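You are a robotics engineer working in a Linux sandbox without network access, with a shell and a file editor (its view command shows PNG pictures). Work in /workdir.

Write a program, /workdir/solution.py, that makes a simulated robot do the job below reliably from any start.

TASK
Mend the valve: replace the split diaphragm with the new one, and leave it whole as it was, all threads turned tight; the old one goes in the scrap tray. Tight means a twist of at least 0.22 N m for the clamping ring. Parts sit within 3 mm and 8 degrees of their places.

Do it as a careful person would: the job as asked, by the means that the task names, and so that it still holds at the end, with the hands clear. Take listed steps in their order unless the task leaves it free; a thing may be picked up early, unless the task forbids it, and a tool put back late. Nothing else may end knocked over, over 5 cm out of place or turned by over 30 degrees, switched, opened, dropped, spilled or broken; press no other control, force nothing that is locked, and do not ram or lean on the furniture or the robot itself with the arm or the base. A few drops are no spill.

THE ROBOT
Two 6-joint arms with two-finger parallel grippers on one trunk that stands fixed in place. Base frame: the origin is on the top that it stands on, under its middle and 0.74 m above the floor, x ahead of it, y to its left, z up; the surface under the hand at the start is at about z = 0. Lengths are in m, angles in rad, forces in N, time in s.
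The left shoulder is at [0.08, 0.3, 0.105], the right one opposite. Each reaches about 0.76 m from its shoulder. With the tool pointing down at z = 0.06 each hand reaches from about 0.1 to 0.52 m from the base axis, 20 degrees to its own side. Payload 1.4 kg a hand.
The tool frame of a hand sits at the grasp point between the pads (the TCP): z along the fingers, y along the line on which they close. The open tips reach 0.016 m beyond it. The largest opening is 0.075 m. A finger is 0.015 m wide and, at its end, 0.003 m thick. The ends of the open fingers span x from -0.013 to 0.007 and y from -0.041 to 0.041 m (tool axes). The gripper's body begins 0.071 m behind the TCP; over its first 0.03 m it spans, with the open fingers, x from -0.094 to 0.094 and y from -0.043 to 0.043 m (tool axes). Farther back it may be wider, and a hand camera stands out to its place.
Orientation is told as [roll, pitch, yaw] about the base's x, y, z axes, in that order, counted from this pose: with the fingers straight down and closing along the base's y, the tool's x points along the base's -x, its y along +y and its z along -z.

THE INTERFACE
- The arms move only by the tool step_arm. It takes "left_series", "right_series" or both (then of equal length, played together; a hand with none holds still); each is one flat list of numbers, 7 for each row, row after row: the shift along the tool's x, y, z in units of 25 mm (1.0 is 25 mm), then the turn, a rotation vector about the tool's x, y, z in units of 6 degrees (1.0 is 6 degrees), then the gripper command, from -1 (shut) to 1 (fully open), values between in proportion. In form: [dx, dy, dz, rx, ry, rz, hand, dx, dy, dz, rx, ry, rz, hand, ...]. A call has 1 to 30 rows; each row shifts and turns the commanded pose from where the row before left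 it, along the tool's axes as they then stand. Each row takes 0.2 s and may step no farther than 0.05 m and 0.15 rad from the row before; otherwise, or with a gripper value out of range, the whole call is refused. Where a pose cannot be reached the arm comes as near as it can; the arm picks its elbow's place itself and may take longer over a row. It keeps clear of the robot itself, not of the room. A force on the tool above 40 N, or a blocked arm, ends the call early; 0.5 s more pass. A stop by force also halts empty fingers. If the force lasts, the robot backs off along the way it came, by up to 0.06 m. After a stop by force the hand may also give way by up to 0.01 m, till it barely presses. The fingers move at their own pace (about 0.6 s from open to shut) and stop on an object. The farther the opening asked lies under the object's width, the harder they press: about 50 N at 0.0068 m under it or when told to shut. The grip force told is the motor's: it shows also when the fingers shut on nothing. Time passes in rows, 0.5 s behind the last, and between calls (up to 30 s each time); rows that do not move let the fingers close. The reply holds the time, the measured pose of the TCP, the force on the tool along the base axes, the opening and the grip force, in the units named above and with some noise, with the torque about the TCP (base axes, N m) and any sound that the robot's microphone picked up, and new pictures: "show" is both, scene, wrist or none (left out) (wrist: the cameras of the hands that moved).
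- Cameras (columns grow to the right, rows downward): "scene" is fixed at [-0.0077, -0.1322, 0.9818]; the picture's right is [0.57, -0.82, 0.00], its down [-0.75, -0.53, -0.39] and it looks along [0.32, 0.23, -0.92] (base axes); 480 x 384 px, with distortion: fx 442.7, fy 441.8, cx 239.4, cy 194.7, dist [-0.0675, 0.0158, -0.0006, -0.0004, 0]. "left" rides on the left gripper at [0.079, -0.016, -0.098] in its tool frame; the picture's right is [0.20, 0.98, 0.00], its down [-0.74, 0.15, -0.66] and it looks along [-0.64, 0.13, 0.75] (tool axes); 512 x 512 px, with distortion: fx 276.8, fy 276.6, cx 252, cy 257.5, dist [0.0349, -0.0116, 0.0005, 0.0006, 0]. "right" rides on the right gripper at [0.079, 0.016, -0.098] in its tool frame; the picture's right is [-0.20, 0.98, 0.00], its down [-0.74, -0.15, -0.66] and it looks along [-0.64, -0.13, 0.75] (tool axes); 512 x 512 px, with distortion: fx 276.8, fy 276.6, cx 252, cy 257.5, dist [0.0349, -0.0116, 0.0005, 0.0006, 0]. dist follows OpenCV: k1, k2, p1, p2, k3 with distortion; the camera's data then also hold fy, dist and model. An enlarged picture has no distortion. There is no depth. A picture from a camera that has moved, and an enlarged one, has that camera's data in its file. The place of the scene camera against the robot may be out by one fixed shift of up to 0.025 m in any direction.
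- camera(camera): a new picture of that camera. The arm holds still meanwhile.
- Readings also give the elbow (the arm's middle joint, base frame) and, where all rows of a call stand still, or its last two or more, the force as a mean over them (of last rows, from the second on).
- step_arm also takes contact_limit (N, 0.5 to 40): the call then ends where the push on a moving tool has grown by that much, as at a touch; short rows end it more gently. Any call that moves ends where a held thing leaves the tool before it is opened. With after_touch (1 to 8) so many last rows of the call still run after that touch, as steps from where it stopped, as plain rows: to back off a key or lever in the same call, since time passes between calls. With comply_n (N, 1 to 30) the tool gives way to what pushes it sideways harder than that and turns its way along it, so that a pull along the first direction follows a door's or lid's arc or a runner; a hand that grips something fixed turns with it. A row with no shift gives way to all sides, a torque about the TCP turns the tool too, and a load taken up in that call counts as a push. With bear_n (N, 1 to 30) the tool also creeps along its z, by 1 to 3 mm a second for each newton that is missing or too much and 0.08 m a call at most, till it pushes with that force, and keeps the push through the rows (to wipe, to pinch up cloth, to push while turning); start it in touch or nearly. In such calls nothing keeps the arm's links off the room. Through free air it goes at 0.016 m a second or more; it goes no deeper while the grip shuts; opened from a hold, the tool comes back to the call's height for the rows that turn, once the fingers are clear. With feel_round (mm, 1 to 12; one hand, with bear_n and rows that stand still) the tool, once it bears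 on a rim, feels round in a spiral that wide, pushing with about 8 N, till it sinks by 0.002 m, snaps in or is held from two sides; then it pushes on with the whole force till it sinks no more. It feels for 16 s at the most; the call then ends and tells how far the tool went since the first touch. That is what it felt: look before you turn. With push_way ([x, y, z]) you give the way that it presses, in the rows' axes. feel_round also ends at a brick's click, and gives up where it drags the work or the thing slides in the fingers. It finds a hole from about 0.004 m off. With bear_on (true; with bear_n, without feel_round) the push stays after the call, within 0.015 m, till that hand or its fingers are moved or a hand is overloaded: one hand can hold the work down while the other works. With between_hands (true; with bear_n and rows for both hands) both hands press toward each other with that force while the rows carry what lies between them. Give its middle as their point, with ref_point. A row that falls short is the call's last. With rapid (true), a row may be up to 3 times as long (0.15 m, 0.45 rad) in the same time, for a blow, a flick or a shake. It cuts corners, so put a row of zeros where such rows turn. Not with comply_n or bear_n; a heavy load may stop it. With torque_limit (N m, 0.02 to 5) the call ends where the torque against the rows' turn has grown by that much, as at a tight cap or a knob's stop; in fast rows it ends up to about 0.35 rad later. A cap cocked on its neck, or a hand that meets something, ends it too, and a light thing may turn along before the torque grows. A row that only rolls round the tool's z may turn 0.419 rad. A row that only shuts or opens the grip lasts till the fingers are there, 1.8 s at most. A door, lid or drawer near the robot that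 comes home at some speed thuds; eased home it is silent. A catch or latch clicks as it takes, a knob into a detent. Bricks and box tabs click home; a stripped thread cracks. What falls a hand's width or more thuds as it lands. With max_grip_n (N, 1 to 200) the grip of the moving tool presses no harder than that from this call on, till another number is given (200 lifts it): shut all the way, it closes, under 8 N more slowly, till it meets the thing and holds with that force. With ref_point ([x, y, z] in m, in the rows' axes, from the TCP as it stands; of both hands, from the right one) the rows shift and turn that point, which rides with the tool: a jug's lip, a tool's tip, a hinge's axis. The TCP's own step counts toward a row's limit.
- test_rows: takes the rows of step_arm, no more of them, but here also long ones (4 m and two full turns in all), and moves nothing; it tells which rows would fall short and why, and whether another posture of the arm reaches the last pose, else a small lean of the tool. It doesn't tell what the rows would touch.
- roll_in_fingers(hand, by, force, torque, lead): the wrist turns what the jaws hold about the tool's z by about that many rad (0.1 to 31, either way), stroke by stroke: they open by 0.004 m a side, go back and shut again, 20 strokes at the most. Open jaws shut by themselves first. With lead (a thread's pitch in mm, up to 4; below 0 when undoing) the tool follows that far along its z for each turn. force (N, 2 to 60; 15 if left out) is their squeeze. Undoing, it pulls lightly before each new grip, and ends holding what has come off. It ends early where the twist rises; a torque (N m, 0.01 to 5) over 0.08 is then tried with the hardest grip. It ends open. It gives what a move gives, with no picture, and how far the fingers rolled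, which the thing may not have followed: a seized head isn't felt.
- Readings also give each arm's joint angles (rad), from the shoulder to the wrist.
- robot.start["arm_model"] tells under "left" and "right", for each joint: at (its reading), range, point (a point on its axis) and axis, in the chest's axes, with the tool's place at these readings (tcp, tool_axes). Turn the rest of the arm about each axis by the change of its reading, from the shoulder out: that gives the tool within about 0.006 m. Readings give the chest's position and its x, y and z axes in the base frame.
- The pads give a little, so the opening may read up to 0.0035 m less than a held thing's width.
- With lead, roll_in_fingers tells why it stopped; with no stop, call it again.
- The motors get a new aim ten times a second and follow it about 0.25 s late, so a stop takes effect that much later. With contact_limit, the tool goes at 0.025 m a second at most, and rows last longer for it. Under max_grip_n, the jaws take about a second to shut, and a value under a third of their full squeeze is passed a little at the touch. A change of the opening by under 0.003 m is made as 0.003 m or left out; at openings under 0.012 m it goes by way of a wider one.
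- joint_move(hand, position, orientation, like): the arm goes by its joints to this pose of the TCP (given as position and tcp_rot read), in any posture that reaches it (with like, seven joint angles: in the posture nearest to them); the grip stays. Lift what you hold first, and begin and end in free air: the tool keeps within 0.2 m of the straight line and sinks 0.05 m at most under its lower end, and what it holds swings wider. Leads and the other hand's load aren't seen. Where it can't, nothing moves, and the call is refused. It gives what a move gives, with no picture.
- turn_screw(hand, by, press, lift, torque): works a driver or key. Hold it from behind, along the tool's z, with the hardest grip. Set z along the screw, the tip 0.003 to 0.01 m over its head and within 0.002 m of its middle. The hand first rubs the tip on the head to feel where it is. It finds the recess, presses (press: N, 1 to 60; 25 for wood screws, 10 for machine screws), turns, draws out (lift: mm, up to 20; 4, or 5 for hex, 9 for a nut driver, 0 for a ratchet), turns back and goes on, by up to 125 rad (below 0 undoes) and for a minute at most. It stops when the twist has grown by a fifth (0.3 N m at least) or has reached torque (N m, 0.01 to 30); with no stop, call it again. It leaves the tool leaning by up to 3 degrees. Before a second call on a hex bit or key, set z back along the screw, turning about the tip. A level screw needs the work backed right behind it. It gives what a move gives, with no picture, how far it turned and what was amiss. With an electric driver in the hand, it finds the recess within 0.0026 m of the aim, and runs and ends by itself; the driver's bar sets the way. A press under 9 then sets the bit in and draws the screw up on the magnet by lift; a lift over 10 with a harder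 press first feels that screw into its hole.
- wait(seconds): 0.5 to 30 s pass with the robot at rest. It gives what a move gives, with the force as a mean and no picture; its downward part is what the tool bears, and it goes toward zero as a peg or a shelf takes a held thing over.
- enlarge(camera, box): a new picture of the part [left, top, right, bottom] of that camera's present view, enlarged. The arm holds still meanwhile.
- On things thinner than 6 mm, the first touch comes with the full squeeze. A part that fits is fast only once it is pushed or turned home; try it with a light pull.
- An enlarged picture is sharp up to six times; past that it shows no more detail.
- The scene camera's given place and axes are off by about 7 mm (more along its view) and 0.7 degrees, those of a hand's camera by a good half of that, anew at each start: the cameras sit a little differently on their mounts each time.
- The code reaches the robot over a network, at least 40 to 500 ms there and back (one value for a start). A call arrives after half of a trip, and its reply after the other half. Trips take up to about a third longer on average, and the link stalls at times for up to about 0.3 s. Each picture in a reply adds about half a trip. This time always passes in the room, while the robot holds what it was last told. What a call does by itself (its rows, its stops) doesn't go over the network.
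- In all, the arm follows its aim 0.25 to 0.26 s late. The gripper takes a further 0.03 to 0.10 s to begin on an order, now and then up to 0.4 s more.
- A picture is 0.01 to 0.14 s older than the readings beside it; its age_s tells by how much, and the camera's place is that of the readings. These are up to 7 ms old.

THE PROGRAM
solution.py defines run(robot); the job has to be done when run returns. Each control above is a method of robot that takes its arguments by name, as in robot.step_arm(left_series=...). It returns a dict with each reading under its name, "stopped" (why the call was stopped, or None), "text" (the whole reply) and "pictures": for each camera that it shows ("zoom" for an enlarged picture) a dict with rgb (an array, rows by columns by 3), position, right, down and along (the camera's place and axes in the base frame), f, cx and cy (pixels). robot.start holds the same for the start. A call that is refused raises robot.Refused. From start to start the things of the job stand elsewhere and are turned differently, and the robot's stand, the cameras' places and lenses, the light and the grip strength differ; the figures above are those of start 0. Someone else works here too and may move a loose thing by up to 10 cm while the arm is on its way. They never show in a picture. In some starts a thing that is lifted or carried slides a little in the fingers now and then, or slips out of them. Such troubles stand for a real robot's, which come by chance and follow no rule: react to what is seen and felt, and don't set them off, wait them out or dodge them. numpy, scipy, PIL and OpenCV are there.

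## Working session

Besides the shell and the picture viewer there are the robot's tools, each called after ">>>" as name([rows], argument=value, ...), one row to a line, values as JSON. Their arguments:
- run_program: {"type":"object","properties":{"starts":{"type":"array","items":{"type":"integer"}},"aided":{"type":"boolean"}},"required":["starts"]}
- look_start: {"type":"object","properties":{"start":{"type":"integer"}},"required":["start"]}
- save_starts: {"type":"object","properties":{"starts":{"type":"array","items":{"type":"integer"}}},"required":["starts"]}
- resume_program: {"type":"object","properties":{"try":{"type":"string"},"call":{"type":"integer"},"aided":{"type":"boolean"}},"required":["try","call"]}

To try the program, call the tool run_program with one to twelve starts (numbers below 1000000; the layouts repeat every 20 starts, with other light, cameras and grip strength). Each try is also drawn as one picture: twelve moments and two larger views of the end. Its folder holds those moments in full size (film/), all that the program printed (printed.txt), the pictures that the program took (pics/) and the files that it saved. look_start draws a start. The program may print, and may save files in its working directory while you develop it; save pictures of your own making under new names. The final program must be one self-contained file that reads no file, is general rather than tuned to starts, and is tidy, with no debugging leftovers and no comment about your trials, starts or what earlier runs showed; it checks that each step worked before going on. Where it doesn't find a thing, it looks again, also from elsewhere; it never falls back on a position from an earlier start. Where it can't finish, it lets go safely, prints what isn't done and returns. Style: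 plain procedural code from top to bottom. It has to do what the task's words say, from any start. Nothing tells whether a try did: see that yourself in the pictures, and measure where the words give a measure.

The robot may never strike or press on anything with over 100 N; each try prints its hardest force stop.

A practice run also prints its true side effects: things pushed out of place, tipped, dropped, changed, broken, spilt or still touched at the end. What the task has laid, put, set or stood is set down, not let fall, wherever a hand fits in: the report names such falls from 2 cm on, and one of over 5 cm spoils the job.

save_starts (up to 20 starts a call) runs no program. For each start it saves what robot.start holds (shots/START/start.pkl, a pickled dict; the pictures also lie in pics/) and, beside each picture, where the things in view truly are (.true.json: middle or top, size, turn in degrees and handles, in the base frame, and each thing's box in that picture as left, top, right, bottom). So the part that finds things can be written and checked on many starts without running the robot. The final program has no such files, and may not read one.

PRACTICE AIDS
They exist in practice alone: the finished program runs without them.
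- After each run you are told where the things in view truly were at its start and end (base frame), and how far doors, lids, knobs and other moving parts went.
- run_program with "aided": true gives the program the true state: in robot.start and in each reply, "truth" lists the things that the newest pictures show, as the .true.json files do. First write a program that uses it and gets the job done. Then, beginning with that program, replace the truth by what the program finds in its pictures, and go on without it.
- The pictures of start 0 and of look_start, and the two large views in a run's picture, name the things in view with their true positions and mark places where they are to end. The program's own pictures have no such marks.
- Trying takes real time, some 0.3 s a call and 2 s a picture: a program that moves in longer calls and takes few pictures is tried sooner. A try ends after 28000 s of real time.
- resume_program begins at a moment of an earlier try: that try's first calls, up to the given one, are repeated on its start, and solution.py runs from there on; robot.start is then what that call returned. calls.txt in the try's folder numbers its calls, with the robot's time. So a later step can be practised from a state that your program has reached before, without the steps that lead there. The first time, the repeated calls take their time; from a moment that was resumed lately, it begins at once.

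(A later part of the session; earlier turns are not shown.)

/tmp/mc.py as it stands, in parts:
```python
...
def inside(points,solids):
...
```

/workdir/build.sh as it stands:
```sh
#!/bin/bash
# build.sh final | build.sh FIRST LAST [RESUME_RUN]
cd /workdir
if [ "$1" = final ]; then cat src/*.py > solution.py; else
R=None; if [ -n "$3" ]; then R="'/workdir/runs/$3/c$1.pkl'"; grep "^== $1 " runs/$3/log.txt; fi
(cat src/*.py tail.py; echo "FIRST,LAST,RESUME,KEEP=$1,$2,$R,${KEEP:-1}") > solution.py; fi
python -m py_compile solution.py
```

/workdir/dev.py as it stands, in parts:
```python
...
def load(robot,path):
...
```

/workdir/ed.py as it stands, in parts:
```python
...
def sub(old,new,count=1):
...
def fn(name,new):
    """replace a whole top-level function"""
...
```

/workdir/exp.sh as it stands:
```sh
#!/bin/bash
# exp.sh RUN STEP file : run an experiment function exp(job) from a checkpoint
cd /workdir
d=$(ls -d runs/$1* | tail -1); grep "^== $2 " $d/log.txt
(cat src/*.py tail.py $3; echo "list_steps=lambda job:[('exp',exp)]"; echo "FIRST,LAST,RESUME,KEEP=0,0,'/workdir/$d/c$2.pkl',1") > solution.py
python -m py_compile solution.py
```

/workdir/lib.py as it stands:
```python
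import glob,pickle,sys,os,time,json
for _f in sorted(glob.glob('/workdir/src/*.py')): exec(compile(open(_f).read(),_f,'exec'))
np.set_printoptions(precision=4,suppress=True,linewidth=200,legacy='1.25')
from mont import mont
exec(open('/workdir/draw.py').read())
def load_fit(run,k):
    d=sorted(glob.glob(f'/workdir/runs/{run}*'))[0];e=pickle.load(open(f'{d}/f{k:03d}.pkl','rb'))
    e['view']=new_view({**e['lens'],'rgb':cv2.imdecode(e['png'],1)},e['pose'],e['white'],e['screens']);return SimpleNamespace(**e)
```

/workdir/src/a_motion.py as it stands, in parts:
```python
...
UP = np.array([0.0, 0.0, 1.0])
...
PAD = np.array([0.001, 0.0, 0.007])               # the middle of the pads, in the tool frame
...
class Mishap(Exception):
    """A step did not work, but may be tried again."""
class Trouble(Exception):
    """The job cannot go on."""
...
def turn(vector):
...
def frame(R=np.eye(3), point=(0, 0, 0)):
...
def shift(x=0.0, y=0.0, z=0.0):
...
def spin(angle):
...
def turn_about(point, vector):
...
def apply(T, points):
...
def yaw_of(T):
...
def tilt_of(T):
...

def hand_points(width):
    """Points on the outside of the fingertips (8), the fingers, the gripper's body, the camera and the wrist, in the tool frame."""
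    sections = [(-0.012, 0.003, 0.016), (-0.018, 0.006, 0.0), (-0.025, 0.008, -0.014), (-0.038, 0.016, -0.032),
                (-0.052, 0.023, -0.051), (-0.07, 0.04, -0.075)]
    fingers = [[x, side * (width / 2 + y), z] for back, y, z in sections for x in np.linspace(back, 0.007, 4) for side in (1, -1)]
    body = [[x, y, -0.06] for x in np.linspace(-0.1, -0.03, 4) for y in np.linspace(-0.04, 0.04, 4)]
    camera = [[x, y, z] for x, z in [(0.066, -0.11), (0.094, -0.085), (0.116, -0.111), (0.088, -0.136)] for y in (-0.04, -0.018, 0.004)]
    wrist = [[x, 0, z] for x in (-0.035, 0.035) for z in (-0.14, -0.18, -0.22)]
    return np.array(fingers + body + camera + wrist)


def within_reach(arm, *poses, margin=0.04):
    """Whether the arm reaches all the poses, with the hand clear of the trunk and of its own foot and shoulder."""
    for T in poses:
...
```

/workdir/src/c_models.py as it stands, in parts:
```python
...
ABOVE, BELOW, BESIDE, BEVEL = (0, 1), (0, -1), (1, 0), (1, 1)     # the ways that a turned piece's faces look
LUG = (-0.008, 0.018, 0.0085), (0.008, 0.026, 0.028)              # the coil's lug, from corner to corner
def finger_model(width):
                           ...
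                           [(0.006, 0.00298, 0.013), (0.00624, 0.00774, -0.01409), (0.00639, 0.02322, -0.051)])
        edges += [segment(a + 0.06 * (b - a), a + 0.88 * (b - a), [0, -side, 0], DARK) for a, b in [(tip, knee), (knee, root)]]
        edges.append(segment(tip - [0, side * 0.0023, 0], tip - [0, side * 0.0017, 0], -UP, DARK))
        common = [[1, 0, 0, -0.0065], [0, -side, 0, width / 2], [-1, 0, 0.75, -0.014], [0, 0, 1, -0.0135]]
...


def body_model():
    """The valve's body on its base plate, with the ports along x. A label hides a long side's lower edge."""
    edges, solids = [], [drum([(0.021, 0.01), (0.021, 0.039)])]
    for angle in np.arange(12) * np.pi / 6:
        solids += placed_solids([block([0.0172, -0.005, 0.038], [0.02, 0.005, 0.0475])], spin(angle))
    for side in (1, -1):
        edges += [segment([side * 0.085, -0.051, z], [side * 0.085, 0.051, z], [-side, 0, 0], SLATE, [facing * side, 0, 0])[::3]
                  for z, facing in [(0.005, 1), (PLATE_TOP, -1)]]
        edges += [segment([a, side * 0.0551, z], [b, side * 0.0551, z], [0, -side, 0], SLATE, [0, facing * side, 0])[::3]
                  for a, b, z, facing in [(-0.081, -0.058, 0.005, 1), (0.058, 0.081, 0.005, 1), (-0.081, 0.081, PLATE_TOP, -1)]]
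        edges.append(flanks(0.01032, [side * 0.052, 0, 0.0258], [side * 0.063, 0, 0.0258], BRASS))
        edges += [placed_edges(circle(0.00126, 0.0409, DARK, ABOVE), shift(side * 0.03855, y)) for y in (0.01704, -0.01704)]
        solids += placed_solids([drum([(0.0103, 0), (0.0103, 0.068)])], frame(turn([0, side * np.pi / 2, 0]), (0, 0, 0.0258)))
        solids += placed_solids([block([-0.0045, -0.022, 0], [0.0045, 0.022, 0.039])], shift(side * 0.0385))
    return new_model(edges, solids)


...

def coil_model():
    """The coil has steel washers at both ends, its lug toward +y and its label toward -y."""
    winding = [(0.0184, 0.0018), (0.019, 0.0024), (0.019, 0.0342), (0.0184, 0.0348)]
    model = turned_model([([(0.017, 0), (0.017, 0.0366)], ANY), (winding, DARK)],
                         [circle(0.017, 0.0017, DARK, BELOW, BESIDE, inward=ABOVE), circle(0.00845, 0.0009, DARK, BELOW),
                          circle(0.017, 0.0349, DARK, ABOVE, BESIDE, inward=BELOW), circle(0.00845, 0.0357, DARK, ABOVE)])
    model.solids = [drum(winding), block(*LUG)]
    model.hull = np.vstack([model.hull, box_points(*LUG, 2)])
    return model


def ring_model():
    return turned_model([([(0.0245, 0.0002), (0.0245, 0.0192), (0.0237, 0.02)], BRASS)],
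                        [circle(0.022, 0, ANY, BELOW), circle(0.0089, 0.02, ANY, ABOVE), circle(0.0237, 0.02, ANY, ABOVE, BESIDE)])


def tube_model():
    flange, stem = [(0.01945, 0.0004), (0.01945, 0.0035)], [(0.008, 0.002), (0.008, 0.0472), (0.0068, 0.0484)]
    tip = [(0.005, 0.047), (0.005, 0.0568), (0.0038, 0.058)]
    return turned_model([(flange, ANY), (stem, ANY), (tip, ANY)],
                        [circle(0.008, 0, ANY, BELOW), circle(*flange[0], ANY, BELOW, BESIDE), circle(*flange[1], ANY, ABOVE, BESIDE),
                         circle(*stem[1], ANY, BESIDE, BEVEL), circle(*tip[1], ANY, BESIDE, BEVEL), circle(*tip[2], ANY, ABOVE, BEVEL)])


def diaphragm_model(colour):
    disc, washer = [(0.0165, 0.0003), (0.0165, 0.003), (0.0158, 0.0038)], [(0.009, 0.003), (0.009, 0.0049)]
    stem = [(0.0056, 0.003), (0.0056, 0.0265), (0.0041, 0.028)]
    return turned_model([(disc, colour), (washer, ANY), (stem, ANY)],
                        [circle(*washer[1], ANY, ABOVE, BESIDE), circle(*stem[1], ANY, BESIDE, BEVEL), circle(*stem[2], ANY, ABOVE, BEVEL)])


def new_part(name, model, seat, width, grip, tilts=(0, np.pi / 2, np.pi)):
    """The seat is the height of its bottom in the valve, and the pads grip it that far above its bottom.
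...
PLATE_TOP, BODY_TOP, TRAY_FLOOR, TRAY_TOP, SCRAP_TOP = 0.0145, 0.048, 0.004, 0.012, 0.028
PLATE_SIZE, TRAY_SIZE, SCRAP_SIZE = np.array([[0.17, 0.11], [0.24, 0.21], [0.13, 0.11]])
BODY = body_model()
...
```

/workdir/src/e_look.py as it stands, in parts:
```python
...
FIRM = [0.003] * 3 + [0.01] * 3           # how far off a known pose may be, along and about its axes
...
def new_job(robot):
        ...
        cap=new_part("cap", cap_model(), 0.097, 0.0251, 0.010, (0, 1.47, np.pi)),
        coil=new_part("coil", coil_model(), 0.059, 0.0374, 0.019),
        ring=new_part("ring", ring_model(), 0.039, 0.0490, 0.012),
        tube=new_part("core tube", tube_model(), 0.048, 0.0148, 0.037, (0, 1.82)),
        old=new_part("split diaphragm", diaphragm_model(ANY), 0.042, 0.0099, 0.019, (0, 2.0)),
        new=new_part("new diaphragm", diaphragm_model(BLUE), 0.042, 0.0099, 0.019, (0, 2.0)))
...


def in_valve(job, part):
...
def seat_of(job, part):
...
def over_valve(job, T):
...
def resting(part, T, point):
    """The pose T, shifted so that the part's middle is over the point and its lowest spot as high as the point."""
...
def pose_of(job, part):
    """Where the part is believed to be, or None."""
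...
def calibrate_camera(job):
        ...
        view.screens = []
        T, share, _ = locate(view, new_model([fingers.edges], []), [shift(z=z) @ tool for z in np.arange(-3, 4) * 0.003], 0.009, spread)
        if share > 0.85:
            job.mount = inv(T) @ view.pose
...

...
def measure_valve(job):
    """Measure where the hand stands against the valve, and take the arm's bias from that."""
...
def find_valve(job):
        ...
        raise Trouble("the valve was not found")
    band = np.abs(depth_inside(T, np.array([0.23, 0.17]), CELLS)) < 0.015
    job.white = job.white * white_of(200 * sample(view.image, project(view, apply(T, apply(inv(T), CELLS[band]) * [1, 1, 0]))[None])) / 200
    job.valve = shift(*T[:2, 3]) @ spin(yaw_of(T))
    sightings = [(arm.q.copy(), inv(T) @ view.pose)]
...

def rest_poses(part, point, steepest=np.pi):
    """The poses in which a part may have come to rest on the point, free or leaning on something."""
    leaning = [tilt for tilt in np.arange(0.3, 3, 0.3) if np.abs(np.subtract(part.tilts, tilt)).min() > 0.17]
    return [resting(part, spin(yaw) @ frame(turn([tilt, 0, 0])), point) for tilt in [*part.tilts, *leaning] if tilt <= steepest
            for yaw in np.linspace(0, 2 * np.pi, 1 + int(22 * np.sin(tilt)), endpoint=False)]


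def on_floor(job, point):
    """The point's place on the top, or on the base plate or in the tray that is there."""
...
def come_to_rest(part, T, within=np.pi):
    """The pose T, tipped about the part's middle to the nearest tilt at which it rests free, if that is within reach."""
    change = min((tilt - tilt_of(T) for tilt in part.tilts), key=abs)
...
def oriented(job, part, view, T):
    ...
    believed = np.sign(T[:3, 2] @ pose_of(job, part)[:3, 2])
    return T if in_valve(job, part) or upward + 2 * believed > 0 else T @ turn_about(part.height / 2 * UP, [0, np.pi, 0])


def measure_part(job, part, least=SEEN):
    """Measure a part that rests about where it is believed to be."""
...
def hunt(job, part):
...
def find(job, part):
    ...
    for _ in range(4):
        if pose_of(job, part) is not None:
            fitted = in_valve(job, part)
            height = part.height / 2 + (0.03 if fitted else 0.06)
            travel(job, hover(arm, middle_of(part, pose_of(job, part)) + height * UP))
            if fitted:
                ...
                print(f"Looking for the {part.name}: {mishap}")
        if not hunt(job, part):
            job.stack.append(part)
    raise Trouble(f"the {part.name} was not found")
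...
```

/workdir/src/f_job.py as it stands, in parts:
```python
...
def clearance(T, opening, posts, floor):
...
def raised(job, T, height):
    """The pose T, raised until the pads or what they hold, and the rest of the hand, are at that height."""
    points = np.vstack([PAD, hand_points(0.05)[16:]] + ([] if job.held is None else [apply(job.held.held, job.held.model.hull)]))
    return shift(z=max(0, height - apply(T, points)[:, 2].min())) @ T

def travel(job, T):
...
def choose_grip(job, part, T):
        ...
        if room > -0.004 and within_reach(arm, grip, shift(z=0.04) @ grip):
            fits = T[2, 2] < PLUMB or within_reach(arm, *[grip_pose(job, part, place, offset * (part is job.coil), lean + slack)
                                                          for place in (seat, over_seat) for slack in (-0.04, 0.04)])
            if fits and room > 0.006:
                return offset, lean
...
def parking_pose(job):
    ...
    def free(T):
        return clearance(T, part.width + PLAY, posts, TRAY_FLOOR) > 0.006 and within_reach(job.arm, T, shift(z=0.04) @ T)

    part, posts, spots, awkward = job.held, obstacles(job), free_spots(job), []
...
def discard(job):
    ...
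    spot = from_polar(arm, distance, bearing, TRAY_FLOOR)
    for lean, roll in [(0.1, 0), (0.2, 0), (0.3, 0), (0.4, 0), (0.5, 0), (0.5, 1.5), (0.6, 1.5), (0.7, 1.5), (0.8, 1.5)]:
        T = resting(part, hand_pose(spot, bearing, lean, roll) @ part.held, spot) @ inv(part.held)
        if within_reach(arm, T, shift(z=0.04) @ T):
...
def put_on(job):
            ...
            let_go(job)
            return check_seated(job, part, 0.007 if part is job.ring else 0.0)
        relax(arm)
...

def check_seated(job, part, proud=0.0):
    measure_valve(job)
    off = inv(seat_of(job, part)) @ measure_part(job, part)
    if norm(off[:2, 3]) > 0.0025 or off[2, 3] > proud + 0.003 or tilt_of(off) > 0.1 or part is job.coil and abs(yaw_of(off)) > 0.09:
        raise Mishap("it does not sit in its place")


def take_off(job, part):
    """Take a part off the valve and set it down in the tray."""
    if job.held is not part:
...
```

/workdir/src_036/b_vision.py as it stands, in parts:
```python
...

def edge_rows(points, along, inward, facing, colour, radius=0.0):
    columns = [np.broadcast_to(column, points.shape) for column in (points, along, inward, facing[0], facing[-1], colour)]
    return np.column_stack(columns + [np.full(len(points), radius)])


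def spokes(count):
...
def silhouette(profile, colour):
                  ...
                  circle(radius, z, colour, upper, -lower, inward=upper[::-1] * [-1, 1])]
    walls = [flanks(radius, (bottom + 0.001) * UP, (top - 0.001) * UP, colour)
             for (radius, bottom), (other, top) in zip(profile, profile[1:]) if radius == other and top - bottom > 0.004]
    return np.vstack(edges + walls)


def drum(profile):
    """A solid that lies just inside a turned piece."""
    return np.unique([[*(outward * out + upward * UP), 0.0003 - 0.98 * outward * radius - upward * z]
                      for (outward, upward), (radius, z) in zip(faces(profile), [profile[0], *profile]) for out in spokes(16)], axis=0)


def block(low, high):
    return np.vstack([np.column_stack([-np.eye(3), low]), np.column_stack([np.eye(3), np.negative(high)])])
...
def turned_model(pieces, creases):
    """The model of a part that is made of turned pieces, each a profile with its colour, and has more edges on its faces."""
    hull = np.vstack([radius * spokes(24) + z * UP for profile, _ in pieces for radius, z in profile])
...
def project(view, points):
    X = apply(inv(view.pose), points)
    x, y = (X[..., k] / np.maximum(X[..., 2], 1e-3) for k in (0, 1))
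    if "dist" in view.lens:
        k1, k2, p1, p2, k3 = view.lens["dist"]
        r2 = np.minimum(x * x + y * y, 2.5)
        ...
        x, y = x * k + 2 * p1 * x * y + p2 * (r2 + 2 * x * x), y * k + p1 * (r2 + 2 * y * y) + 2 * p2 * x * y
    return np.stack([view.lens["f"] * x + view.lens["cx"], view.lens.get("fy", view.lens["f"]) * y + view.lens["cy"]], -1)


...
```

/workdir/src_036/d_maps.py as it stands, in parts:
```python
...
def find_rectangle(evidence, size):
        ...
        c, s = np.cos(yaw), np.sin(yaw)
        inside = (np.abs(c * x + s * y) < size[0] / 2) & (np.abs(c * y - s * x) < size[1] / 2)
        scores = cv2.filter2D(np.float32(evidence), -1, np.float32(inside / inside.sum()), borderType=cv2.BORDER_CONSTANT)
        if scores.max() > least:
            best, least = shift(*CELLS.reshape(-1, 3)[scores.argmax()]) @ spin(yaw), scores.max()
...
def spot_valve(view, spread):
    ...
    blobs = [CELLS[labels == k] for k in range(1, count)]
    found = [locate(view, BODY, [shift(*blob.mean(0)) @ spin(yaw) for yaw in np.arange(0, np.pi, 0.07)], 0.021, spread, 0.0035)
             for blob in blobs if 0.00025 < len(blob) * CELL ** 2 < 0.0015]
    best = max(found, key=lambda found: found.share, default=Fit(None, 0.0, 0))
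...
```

```bash
cd /workdir && cat > /tmp/sig.py <<'EOF'
from lib import *
import hashlib
st=pickle.load(open('shots/0/start.pkl','rb'));job=new_job(SimpleNamespace(start=st))
def h(a): a=np.round(np.asarray(a,float),7)+0.;return hashlib.md5(a[np.lexsort(a.T)].tobytes()).hexdigest()[:6]
for m in [BODY,finger_model(.05)]+[p.model for p in job.parts]: print(h(m.edges),h(np.vstack(m.solids)),len(m.solids),m.hull is None or h(m.hull),end=' | ')
print(h(hand_points(.03)),hand_points(.03)[:16].sum(),h(np.reshape(rest_poses(job.tube,np.ones(3),2),(-1,16))))
e=load_fit('036_start9',64);print(project(e.view,np.array([.24,0,.05])),locate(e.view,job.old.model,[e.guess],.006,FIRM)[1:])
EOF
./py /tmp/sig.py > /tmp/sig0.txt; cat > /tmp/e.py <<'EOF'
from ed import *
fn('hand_points','''
def hand_points(width):
    """Points on the outside of the hand, in the tool frame: 8 on the fingertips, 8 on the pads, and then the rest."""
    sections = [(-0.012, 0.003, 0.016), (-0.018, 0.006, 0.0), (-0.025, 0.008, -0.014), (-0.038, 0.016, -0.032),
                (-0.052, 0.023, -0.051), (-0.07, 0.04, -0.075)]
    fingers = [[x, side * (width / 2 + y), z]
               for back, y, z in sections for x in np.linspace(back, 0.007, 4) for side in (1, -1)]
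    body = [[x, y, -0.06] for x in np.linspace(-0.1, -0.03, 4) for y in np.linspace(-0.04, 0.04, 4)]
    camera = [[x, y, z] for x, z in [(0.066, -0.11), (0.094, -0.085), (0.116, -0.111), (0.088, -0.136)]
              for y in (-0.04, -0.018, 0.004)]
    wrist = [[x, 0, z] for x in (-0.035, 0.035) for z in (-0.14, -0.18, -0.22)]
    return np.array(fingers + body + camera + wrist)
''')
fn('edge_rows','''
def edge_rows(points, along, inward, facing, colour, radius=0.0):
    columns = [points, along, inward, facing[0], facing[-1], colour]
    return np.column_stack([np.broadcast_to(column, points.shape) for column in columns] + [[radius] * len(points)])
''')
sub('''    walls = [flanks(radius, (bottom + 0.001) * UP, (top - 0.001) * UP, colour)
             for (radius, bottom), (other, top) in zip(profile, profile[1:]) if radius == other and top - bottom > 0.004]
    return np.vstack(edges + walls)
''','''    for (radius, bottom), (other, top) in zip(profile, profile[1:]):
        if radius == other and top - bottom > 0.004:
            edges.append(flanks(radius, (bottom + 0.001) * UP, (top - 0.001) * UP, colour))
    return np.vstack(edges)
''')
fn('drum','''
def drum(profile):
    """A solid that lies just inside a turned piece."""
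    planes = [[*(outward * out + upward * UP), 0.0003 - 0.98 * outward * radius - upward * z]
              for (outward, upward), (radius, z) in zip(faces(profile), [profile[0], *profile]) for out in spokes(16)]
    return np.unique(planes, axis=0)
''')
sub('''"""The model of a part that is made of turned pieces, each a profile with its colour, and has more edges on its faces."""''',
    '''"""A part made of turned pieces, each a profile with its colour. The creases are more edges, on its faces."""''')
sub('''    return np.stack([view.lens["f"] * x + view.lens["cx"], view.lens.get("fy", view.lens["f"]) * y + view.lens["cy"]], -1)
''','''    return np.stack([lens["f"] * x + lens["cx"], lens.get("fy", lens["f"]) * y + lens["cy"]], -1)
''')
sub('''    X = apply(inv(view.pose), points)
''','''    X, lens = apply(inv(view.pose), points), view.lens
''')
sub('''    if "dist" in view.lens:
        k1, k2, p1, p2, k3 = view.lens["dist"]''','''    if "dist" in lens:
        k1, k2, p1, p2, k3 = lens["dist"]''')
sub('''        edges += [segment(a + 0.06 * (b - a), a + 0.88 * (b - a), [0, -side, 0], DARK) for a, b in [(tip, knee), (knee, root)]]
''','''        for a, b in [(tip, knee), (knee, root)]:
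            edges.append(segment(a + 0.06 * (b - a), a + 0.88 * (b - a), [0, -side, 0], DARK))
''')
fn('body_model','''
def body_model():
    """The valve's body on its base plate, with the ports along x. A label hides a long side's lower edge."""
    plate = [segment([0.085, -0.051, z], [0.085, 0.051, z], [-1, 0, 0], SLATE, [facing, 0, 0])[::3]
             for z, facing in [(0.005, 1), (PLATE_TOP, -1)]]
    plate += [segment([a, 0.0551, z], [b, 0.0551, z], [0, -1, 0], SLATE, [0, facing, 0])[::3] for a, b, z, facing in
              [(-0.081, -0.058, 0.005, 1), (0.058, 0.081, 0.005, 1), (-0.081, 0.081, PLATE_TOP, -1)]]
    screws = [placed_edges(circle(0.00126, 0.0409, DARK, ABOVE), shift(0.03855, y)) for y in (0.01704, -0.01704)]
    edges = np.vstack(plate + screws + [flanks(0.01032, [0.052, 0, 0.0258], [0.063, 0, 0.0258], BRASS)])
    port = placed_solids([drum([(0.0103, 0), (0.0103, 0.068)])], frame(turn([0, np.pi / 2, 0]), (0, 0, 0.0258)))
    clamp = block([0.034, -0.022, 0], [0.043, 0.022, 0.039])
    solids = [drum([(0.021, 0.01), (0.021, 0.039)]), *port, clamp, *placed_solids([*port, clamp], spin(np.pi))]
    for angle in np.arange(12) * np.pi / 6:
        solids += placed_solids([block([0.0172, -0.005, 0.038], [0.02, 0.005, 0.0475])], spin(angle))
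    return new_model([edges, placed_edges(edges, spin(np.pi))], solids)
''')
fn('coil_model','''
def coil_model():
    """The coil has steel washers at both ends, its lug toward +y and its label toward -y."""
    winding = [(0.0184, 0.0018), (0.019, 0.0024), (0.019, 0.0342), (0.0184, 0.0348)]
    creases = [circle(0.017, 0.0017, DARK, BELOW, BESIDE, inward=ABOVE), circle(0.00845, 0.0009, DARK, BELOW),
               circle(0.017, 0.0349, DARK, ABOVE, BESIDE, inward=BELOW), circle(0.00845, 0.0357, DARK, ABOVE)]
    model = turned_model([([(0.017, 0), (0.017, 0.0366)], ANY), (winding, DARK)], creases)
    model.solids = [drum(winding), block(*LUG)]
    model.hull = np.vstack([model.hull, box_points(*LUG, 2)])
    return model
''')
fn('ring_model','''
def ring_model():
    creases = [circle(0.022, 0, ANY, BELOW), circle(0.0089, 0.02, ANY, ABOVE), circle(0.0237, 0.02, ANY, ABOVE, BESIDE)]
    return turned_model([([(0.0245, 0.0002), (0.0245, 0.0192), (0.0237, 0.02)], BRASS)], creases)
''')
fn('tube_model','''
def tube_model():
    flange, stem = [(0.01945, 0.0004), (0.01945, 0.0035)], [(0.008, 0.002), (0.008, 0.0472), (0.0068, 0.0484)]
    tip = [(0.005, 0.047), (0.005, 0.0568), (0.0038, 0.058)]
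    creases = [circle(0.008, 0, ANY, BELOW), circle(*flange[0], ANY, BELOW, BESIDE),
               circle(*flange[1], ANY, ABOVE, BESIDE), circle(*stem[1], ANY, BESIDE, BEVEL),
               circle(*tip[1], ANY, BESIDE, BEVEL), circle(*tip[2], ANY, ABOVE, BEVEL)]
    return turned_model([(flange, ANY), (stem, ANY), (tip, ANY)], creases)
''')
fn('diaphragm_model','''
def diaphragm_model(colour):
    disc, washer = [(0.0165, 0.0003), (0.0165, 0.003), (0.0158, 0.0038)], [(0.009, 0.003), (0.009, 0.0049)]
    stem = [(0.0056, 0.003), (0.0056, 0.0265), (0.0041, 0.028)]
    creases = [circle(*washer[1], ANY, ABOVE, BESIDE), circle(*stem[1], ANY, BESIDE, BEVEL),
               circle(*stem[2], ANY, ABOVE, BEVEL)]
    return turned_model([(disc, colour), (washer, ANY), (stem, ANY)], creases)
''')
sub('''        inside = (np.abs(c * x + s * y) < size[0] / 2) & (np.abs(c * y - s * x) < size[1] / 2)
        scores = cv2.filter2D(np.float32(evidence), -1, np.float32(inside / inside.sum()), borderType=cv2.BORDER_CONSTANT)
''','''        inside = np.float32((np.abs(c * x + s * y) < size[0] / 2) & (np.abs(c * y - s * x) < size[1] / 2))
        scores = cv2.filter2D(np.float32(evidence), -1, inside / inside.sum(), borderType=cv2.BORDER_CONSTANT)
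''')
sub('''    found = [locate(view, BODY, [shift(*blob.mean(0)) @ spin(yaw) for yaw in np.arange(0, np.pi, 0.07)], 0.021, spread, 0.0035)
''','''    turns = [spin(yaw) for yaw in np.arange(0, np.pi, 0.07)]
    found = [locate(view, BODY, [shift(*blob.mean(0)) @ T for T in turns], 0.021, spread, 0.0035)
''')
sub('''        T, share, _ = locate(view, new_model([fingers.edges], []), [shift(z=z) @ tool for z in np.arange(-3, 4) * 0.003], 0.009, spread)
''','''        guesses = [shift(z=z) @ tool for z in np.arange(-3, 4) * 0.003]
        T, share, _ = locate(view, new_model([fingers.edges], []), guesses, 0.009, spread)
''')
sub('''    band = np.abs(depth_inside(T, np.array([0.23, 0.17]), CELLS)) < 0.015
    job.white = job.white * white_of(200 * sample(view.image, project(view, apply(T, apply(inv(T), CELLS[band]) * [1, 1, 0]))[None])) / 200
''','''    band = apply(inv(T), CELLS[np.abs(depth_inside(T, PLATE_SIZE + 0.06, CELLS)) < 0.015]) * [1, 1, 0]
    job.white = white_of(job.white * sample(view.image, project(view, apply(T, band))[None]))
''')
fn('rest_poses','''
def rest_poses(part, point, steepest=np.pi):
    """The poses in which a part may have come to rest on the point, free or leaning on something."""
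    leaning = [tilt for tilt in np.arange(0.3, 3, 0.3) if np.abs(np.subtract(part.tilts, tilt)).min() > 0.17]
    return [resting(part, spin(yaw) @ frame(turn([tilt, 0, 0])), point)
            for tilt in [*part.tilts, *leaning] if tilt <= steepest
            for yaw in np.linspace(0, 2 * np.pi, 1 + int(22 * np.sin(tilt)), endpoint=False)]
''')
sub('''"""The pose T, tipped about the part's middle to the nearest tilt at which it rests free, if that is within reach."""''',
    '''"""The pose T, tipped about the part's middle to the nearest tilt at which it rests free, if it is that near."""''')
sub('''    return T if in_valve(job, part) or upward + 2 * believed > 0 else T @ turn_about(part.height / 2 * UP, [0, np.pi, 0])
''','''    if in_valve(job, part) or upward + 2 * believed > 0:
        return T
    return T @ turn_about(part.height / 2 * UP, [0, np.pi, 0])
''')
sub('''    points = np.vstack([PAD, hand_points(0.05)[16:]] + ([] if job.held is None else [apply(job.held.held, job.held.model.hull)]))
''','''    load = [] if job.held is None else [apply(job.held.held, job.held.model.hull)]
    points = np.vstack([PAD, hand_points(0.05)[16:], *load])
''')
sub('''            fits = T[2, 2] < PLUMB or within_reach(arm, *[grip_pose(job, part, place, offset * (part is job.coil), lean + slack)
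                                                          for place in (seat, over_seat) for slack in (-0.04, 0.04)])
''','''            later = [grip_pose(job, part, place, offset * (part is job.coil), lean + slack)
                     for place in (seat, over_seat) for slack in (-0.04, 0.04)]
            fits = T[2, 2] < PLUMB or within_reach(arm, *later)
''')
sub('''        return clearance(T, part.width + PLAY, posts, TRAY_FLOOR) > 0.006 and within_reach(job.arm, T, shift(z=0.04) @ T)
''','''        room = clearance(T, part.width + PLAY, posts, TRAY_FLOOR)
        return room > 0.006 and within_reach(job.arm, T, shift(z=0.04) @ T)
''')
sub('''    for lean, roll in [(0.1, 0), (0.2, 0), (0.3, 0), (0.4, 0), (0.5, 0), (0.5, 1.5), (0.6, 1.5), (0.7, 1.5), (0.8, 1.5)]:
''','''    for lean, roll in [*product((0.1, 0.2, 0.3, 0.4, 0.5), [0]), *product((0.5, 0.6, 0.7, 0.8), [1.5])]:
''')
fn('check_seated','''
def check_seated(job, part, proud=0.0):
    """Make sure that a part sits centred, level and low enough in the valve, and the coil turned as it was."""
    measure_valve(job)
    off = inv(seat_of(job, part)) @ measure_part(job, part)
    turned = part is job.coil and abs(yaw_of(off)) > 0.09
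    if norm(off[:2, 3]) > 0.0025 or off[2, 3] > proud + 0.003 or tilt_of(off) > 0.1 or turned:
        raise Mishap("it does not sit in its place")
''')
EOF
./py /tmp/e.py; python lint.py; ./py /tmp/sig.py > /tmp/sig1.txt; cat /tmp/sig0.txt /tmp/sig1.txt;  for f in src/*.py; do awk 'length>120{print}' $f; done
```

```text
unused []
lines 1673 longest 120 over 125: 0
b8d7ec bf6f8a 17 True | 255608 a8b8a5 4 True | c191a1 456a72 3 a9c0b4 | 91d410 ab0a73 3 6bc0e4 | 1fb438 b54166 1 3094fb | 6e7adc 745544 2 bf1ecd | ea4382 e63de5 1 066be1 | c96fda 456a72 3 a9c0b4 | aa9329 0.064 a8a886
[227.4855 270.4826] (0.8827586206896552, 111)
14f304 bf6f8a 17 True | 255608 a8b8a5 4 True | c191a1 456a72 3 a9c0b4 | 91d410 ab0a73 3 6bc0e4 | 1fb438 b54166 1 3094fb | 6e7adc 745544 2 bf1ecd | ea4382 e63de5 1 066be1 | c96fda 456a72 3 a9c0b4 | aa9329 0.064 a8a886
[227.4855 270.4826] (0.8827586206896552, 111)
```

```bash
cd /workdir && cat > /tmp/x.py <<'EOF'
def exp(job):
    if getattr(job,'once',0): raise Trouble('again')
    job.once=1
    take(job,job.tube);travel(job,seating_pose(job));give_up(job);say('GAVE UP',job.held,mm(job.tube.pose[:3,3]))
    take(job,job.coil);global park
    _park=park
    def park(job): raise Mishap('test')
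    give_up(job);say('GAVE UP',job.held,mm(job.coil.pose[:3,3]));park=_park
    attempt(job,'new',install,job.new)
    job.stack=[];job.new.pose=shift(.03,.03,.0145)@job.valve
    t0=time.time();T=find(job,job.new);say('FOUND',mm(T[:3,3]),in_valve(job,job.new),time.time()-t0)
EOF
./exp.sh 037_start102 12 /tmp/x.py
```

```text
== 12 put the new diaphragm in call 247 real 432
```

>>> resume_program(try="037_start102", call=247, aided=true)

```text
start 102: the program ran to its end; ended at 747 s after 120 calls; force stops 0; side effects: none; picture: runs/039_start102/film.png
truly, at the start (base frame, m): returned valve body middle [0.223, 0.108, 0.024], turned -63.0 degrees; new diaphragm middle [0.285, 0.361, 0.019], turned 56.0 degrees; solenoid coil middle [0.226, 0.11, 0.077], turned -63.0 degrees; clamping ring middle [0.223, 0.108, 0.049], turned -63.0 degrees; coil cap middle [0.223, 0.108, 0.104], turned -63.0 degrees; scrap tray top [0.369, -0.112, 0.004], turned -109.0 degrees; valve repair tray middle [0.317, 0.378, 0.006], turned -98.0 degrees; solenoid valve leaflet middle [0.587, 0.232, 0.133], turned -95.0 degrees; scrap tray middle [0.369, -0.112, 0.014], turned -109.0 degrees
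truly, at the end (base frame, m): returned valve body middle [0.223, 0.108, 0.024], turned -63.0 degrees; new diaphragm middle [0.223, 0.109, 0.056], turned -11.0 degrees; core tube middle [0.347, 0.453, 0.034], turned 16.0 degrees; solenoid coil middle [0.37, 0.384, 0.024], turned -75.0 degrees; clamping ring middle [0.272, 0.448, 0.015], turned 59.0 degrees; coil cap middle [0.349, 0.3, 0.012], turned -13.0 degrees; split diaphragm middle [0.363, -0.08, 0.018], turned -65.0 degrees; scrap tray top [0.369, -0.112, 0.004], turned -109.0 degrees; scrap tray middle [0.369, -0.112, 0.014], turned -109.0 degrees; valve repair tray middle [0.317, 0.378, 0.006], turned -98.0 degrees; solenoid valve leaflet middle [0.587, 0.232, 0.133], turned -95.0 degrees
Trying to let go: test
Trying to let go: test
Trying to let go: test
Looking for the new diaphragm: it is not seen where it was
calls 367 real 183
```

```bash
cd /workdir && grep "GAVE\|FOUND\|PRINT\|measure_part<" runs/039_start102/log.txt | sed 's/  */ /g' | cut -c1-170
```

```text
 fit 66 n=249 measure_part<find share=0.89 at=[340.7 449.4 4.5] tilt=0.010 off=[ -0.4 1.4 -0.3 14. -2.9 2873. ]
 fit 67 n=252 measure_part<take share=0.90 at=[340.6 448.1 4.3] tilt=0.007 off=[-0.4 -1.2 -0.2 3.8 6.3 -0. ]
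 fit 70 n=285 measure_part<park share=0.90 at=[340.4 447.2 5. ] tilt=0.010 off=[0.4 1.3 0.1 6.2 7.2 0. ]
GAVE UP None [340.4 447.2 5. ]
 fit 71 n=290 measure_part<find share=0.90 at=[362.3 376.5 4.7] tilt=0.004 off=[ 0.9 -1. -0.2 4. 2. -0. ]
 fit 72 n=293 measure_part<take share=0.89 at=[361.2 377.9 3.9] tilt=0.004 off=[-1.2 1.5 -0.8 4. 1.7 -0. ]
 PRINT 304 Trying to let go: test
 PRINT 306 Trying to let go: test
 PRINT 308 Trying to let go: test
GAVE UP None [359.4 376.6 4.6]
 fit 74 n=327 measure_part<find share=0.98 at=[278.5 357.5 3.5] tilt=0.006 off=[-0.5 1.3 0. 5. 3.7 -0. ]
 fit 75 n=330 measure_part<take share=0.95 at=[277.8 357.7 3.4] tilt=0.005 off=[-0.7 0.3 -0.1 3.6 3.8 0. ]
 fit 80 n=352 measure_part<check_seated share=0.94 at=[215.5 105.9 43.8] tilt=0.003 off=[ 0. 0.7 1.8 -0.6 -3.2 -0. ]
 fit 81 n=354 measure_part<find share=0.25 at=[257.6 130.3 32.6] tilt=1.804 off=[ 12.1 -4.9 18.1 -2215.5 -1061.8 1941.7]
 PRINT 354 Looking for the new diaphragm: it is not seen where it was
 fit 142 n=365 measure_part<hunt share=0.96 at=[215.5 105.3 46.8] tilt=3.057 off=[ -1.1 -0.9 8.6 -526.2 -466.4 1704.8]
 fit 143 n=367 measure_part<find share=0.79 at=[216.1 106. 47. ] tilt=3.057 off=[ 0.6 0.7 0.2 0.4 -0.4 -0. ]
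FOUND [216.1 106. 47. ] False 73.7285635471344
 PRINT 367 calls 367 real 183
```

```bash
cd /workdir && cat > /tmp/e.py <<'EOF'
from ed import *
sub('''        if pose_of(job, part) is not None:
            fitted = in_valve(job, part)
''','''        fitted = in_valve(job, part)
        if pose_of(job, part) is not None:
''')
sub('''        if not hunt(job, part):
''','''        if not hunt(job, part) or (over_valve(job, part.pose) and not fitted):
''')
EOF
./py /tmp/e.py; python lint.py; ./build.sh 0 18; rm -rf runs/02[0-3]_* runs/0[01]?_*/pics 2>/dev/null; df -h /workdir | tail -1
```

```text
unused []
lines 1673 longest 120 over 125: 0
/dev/vda        252G  8.6G   73G  11% /
```

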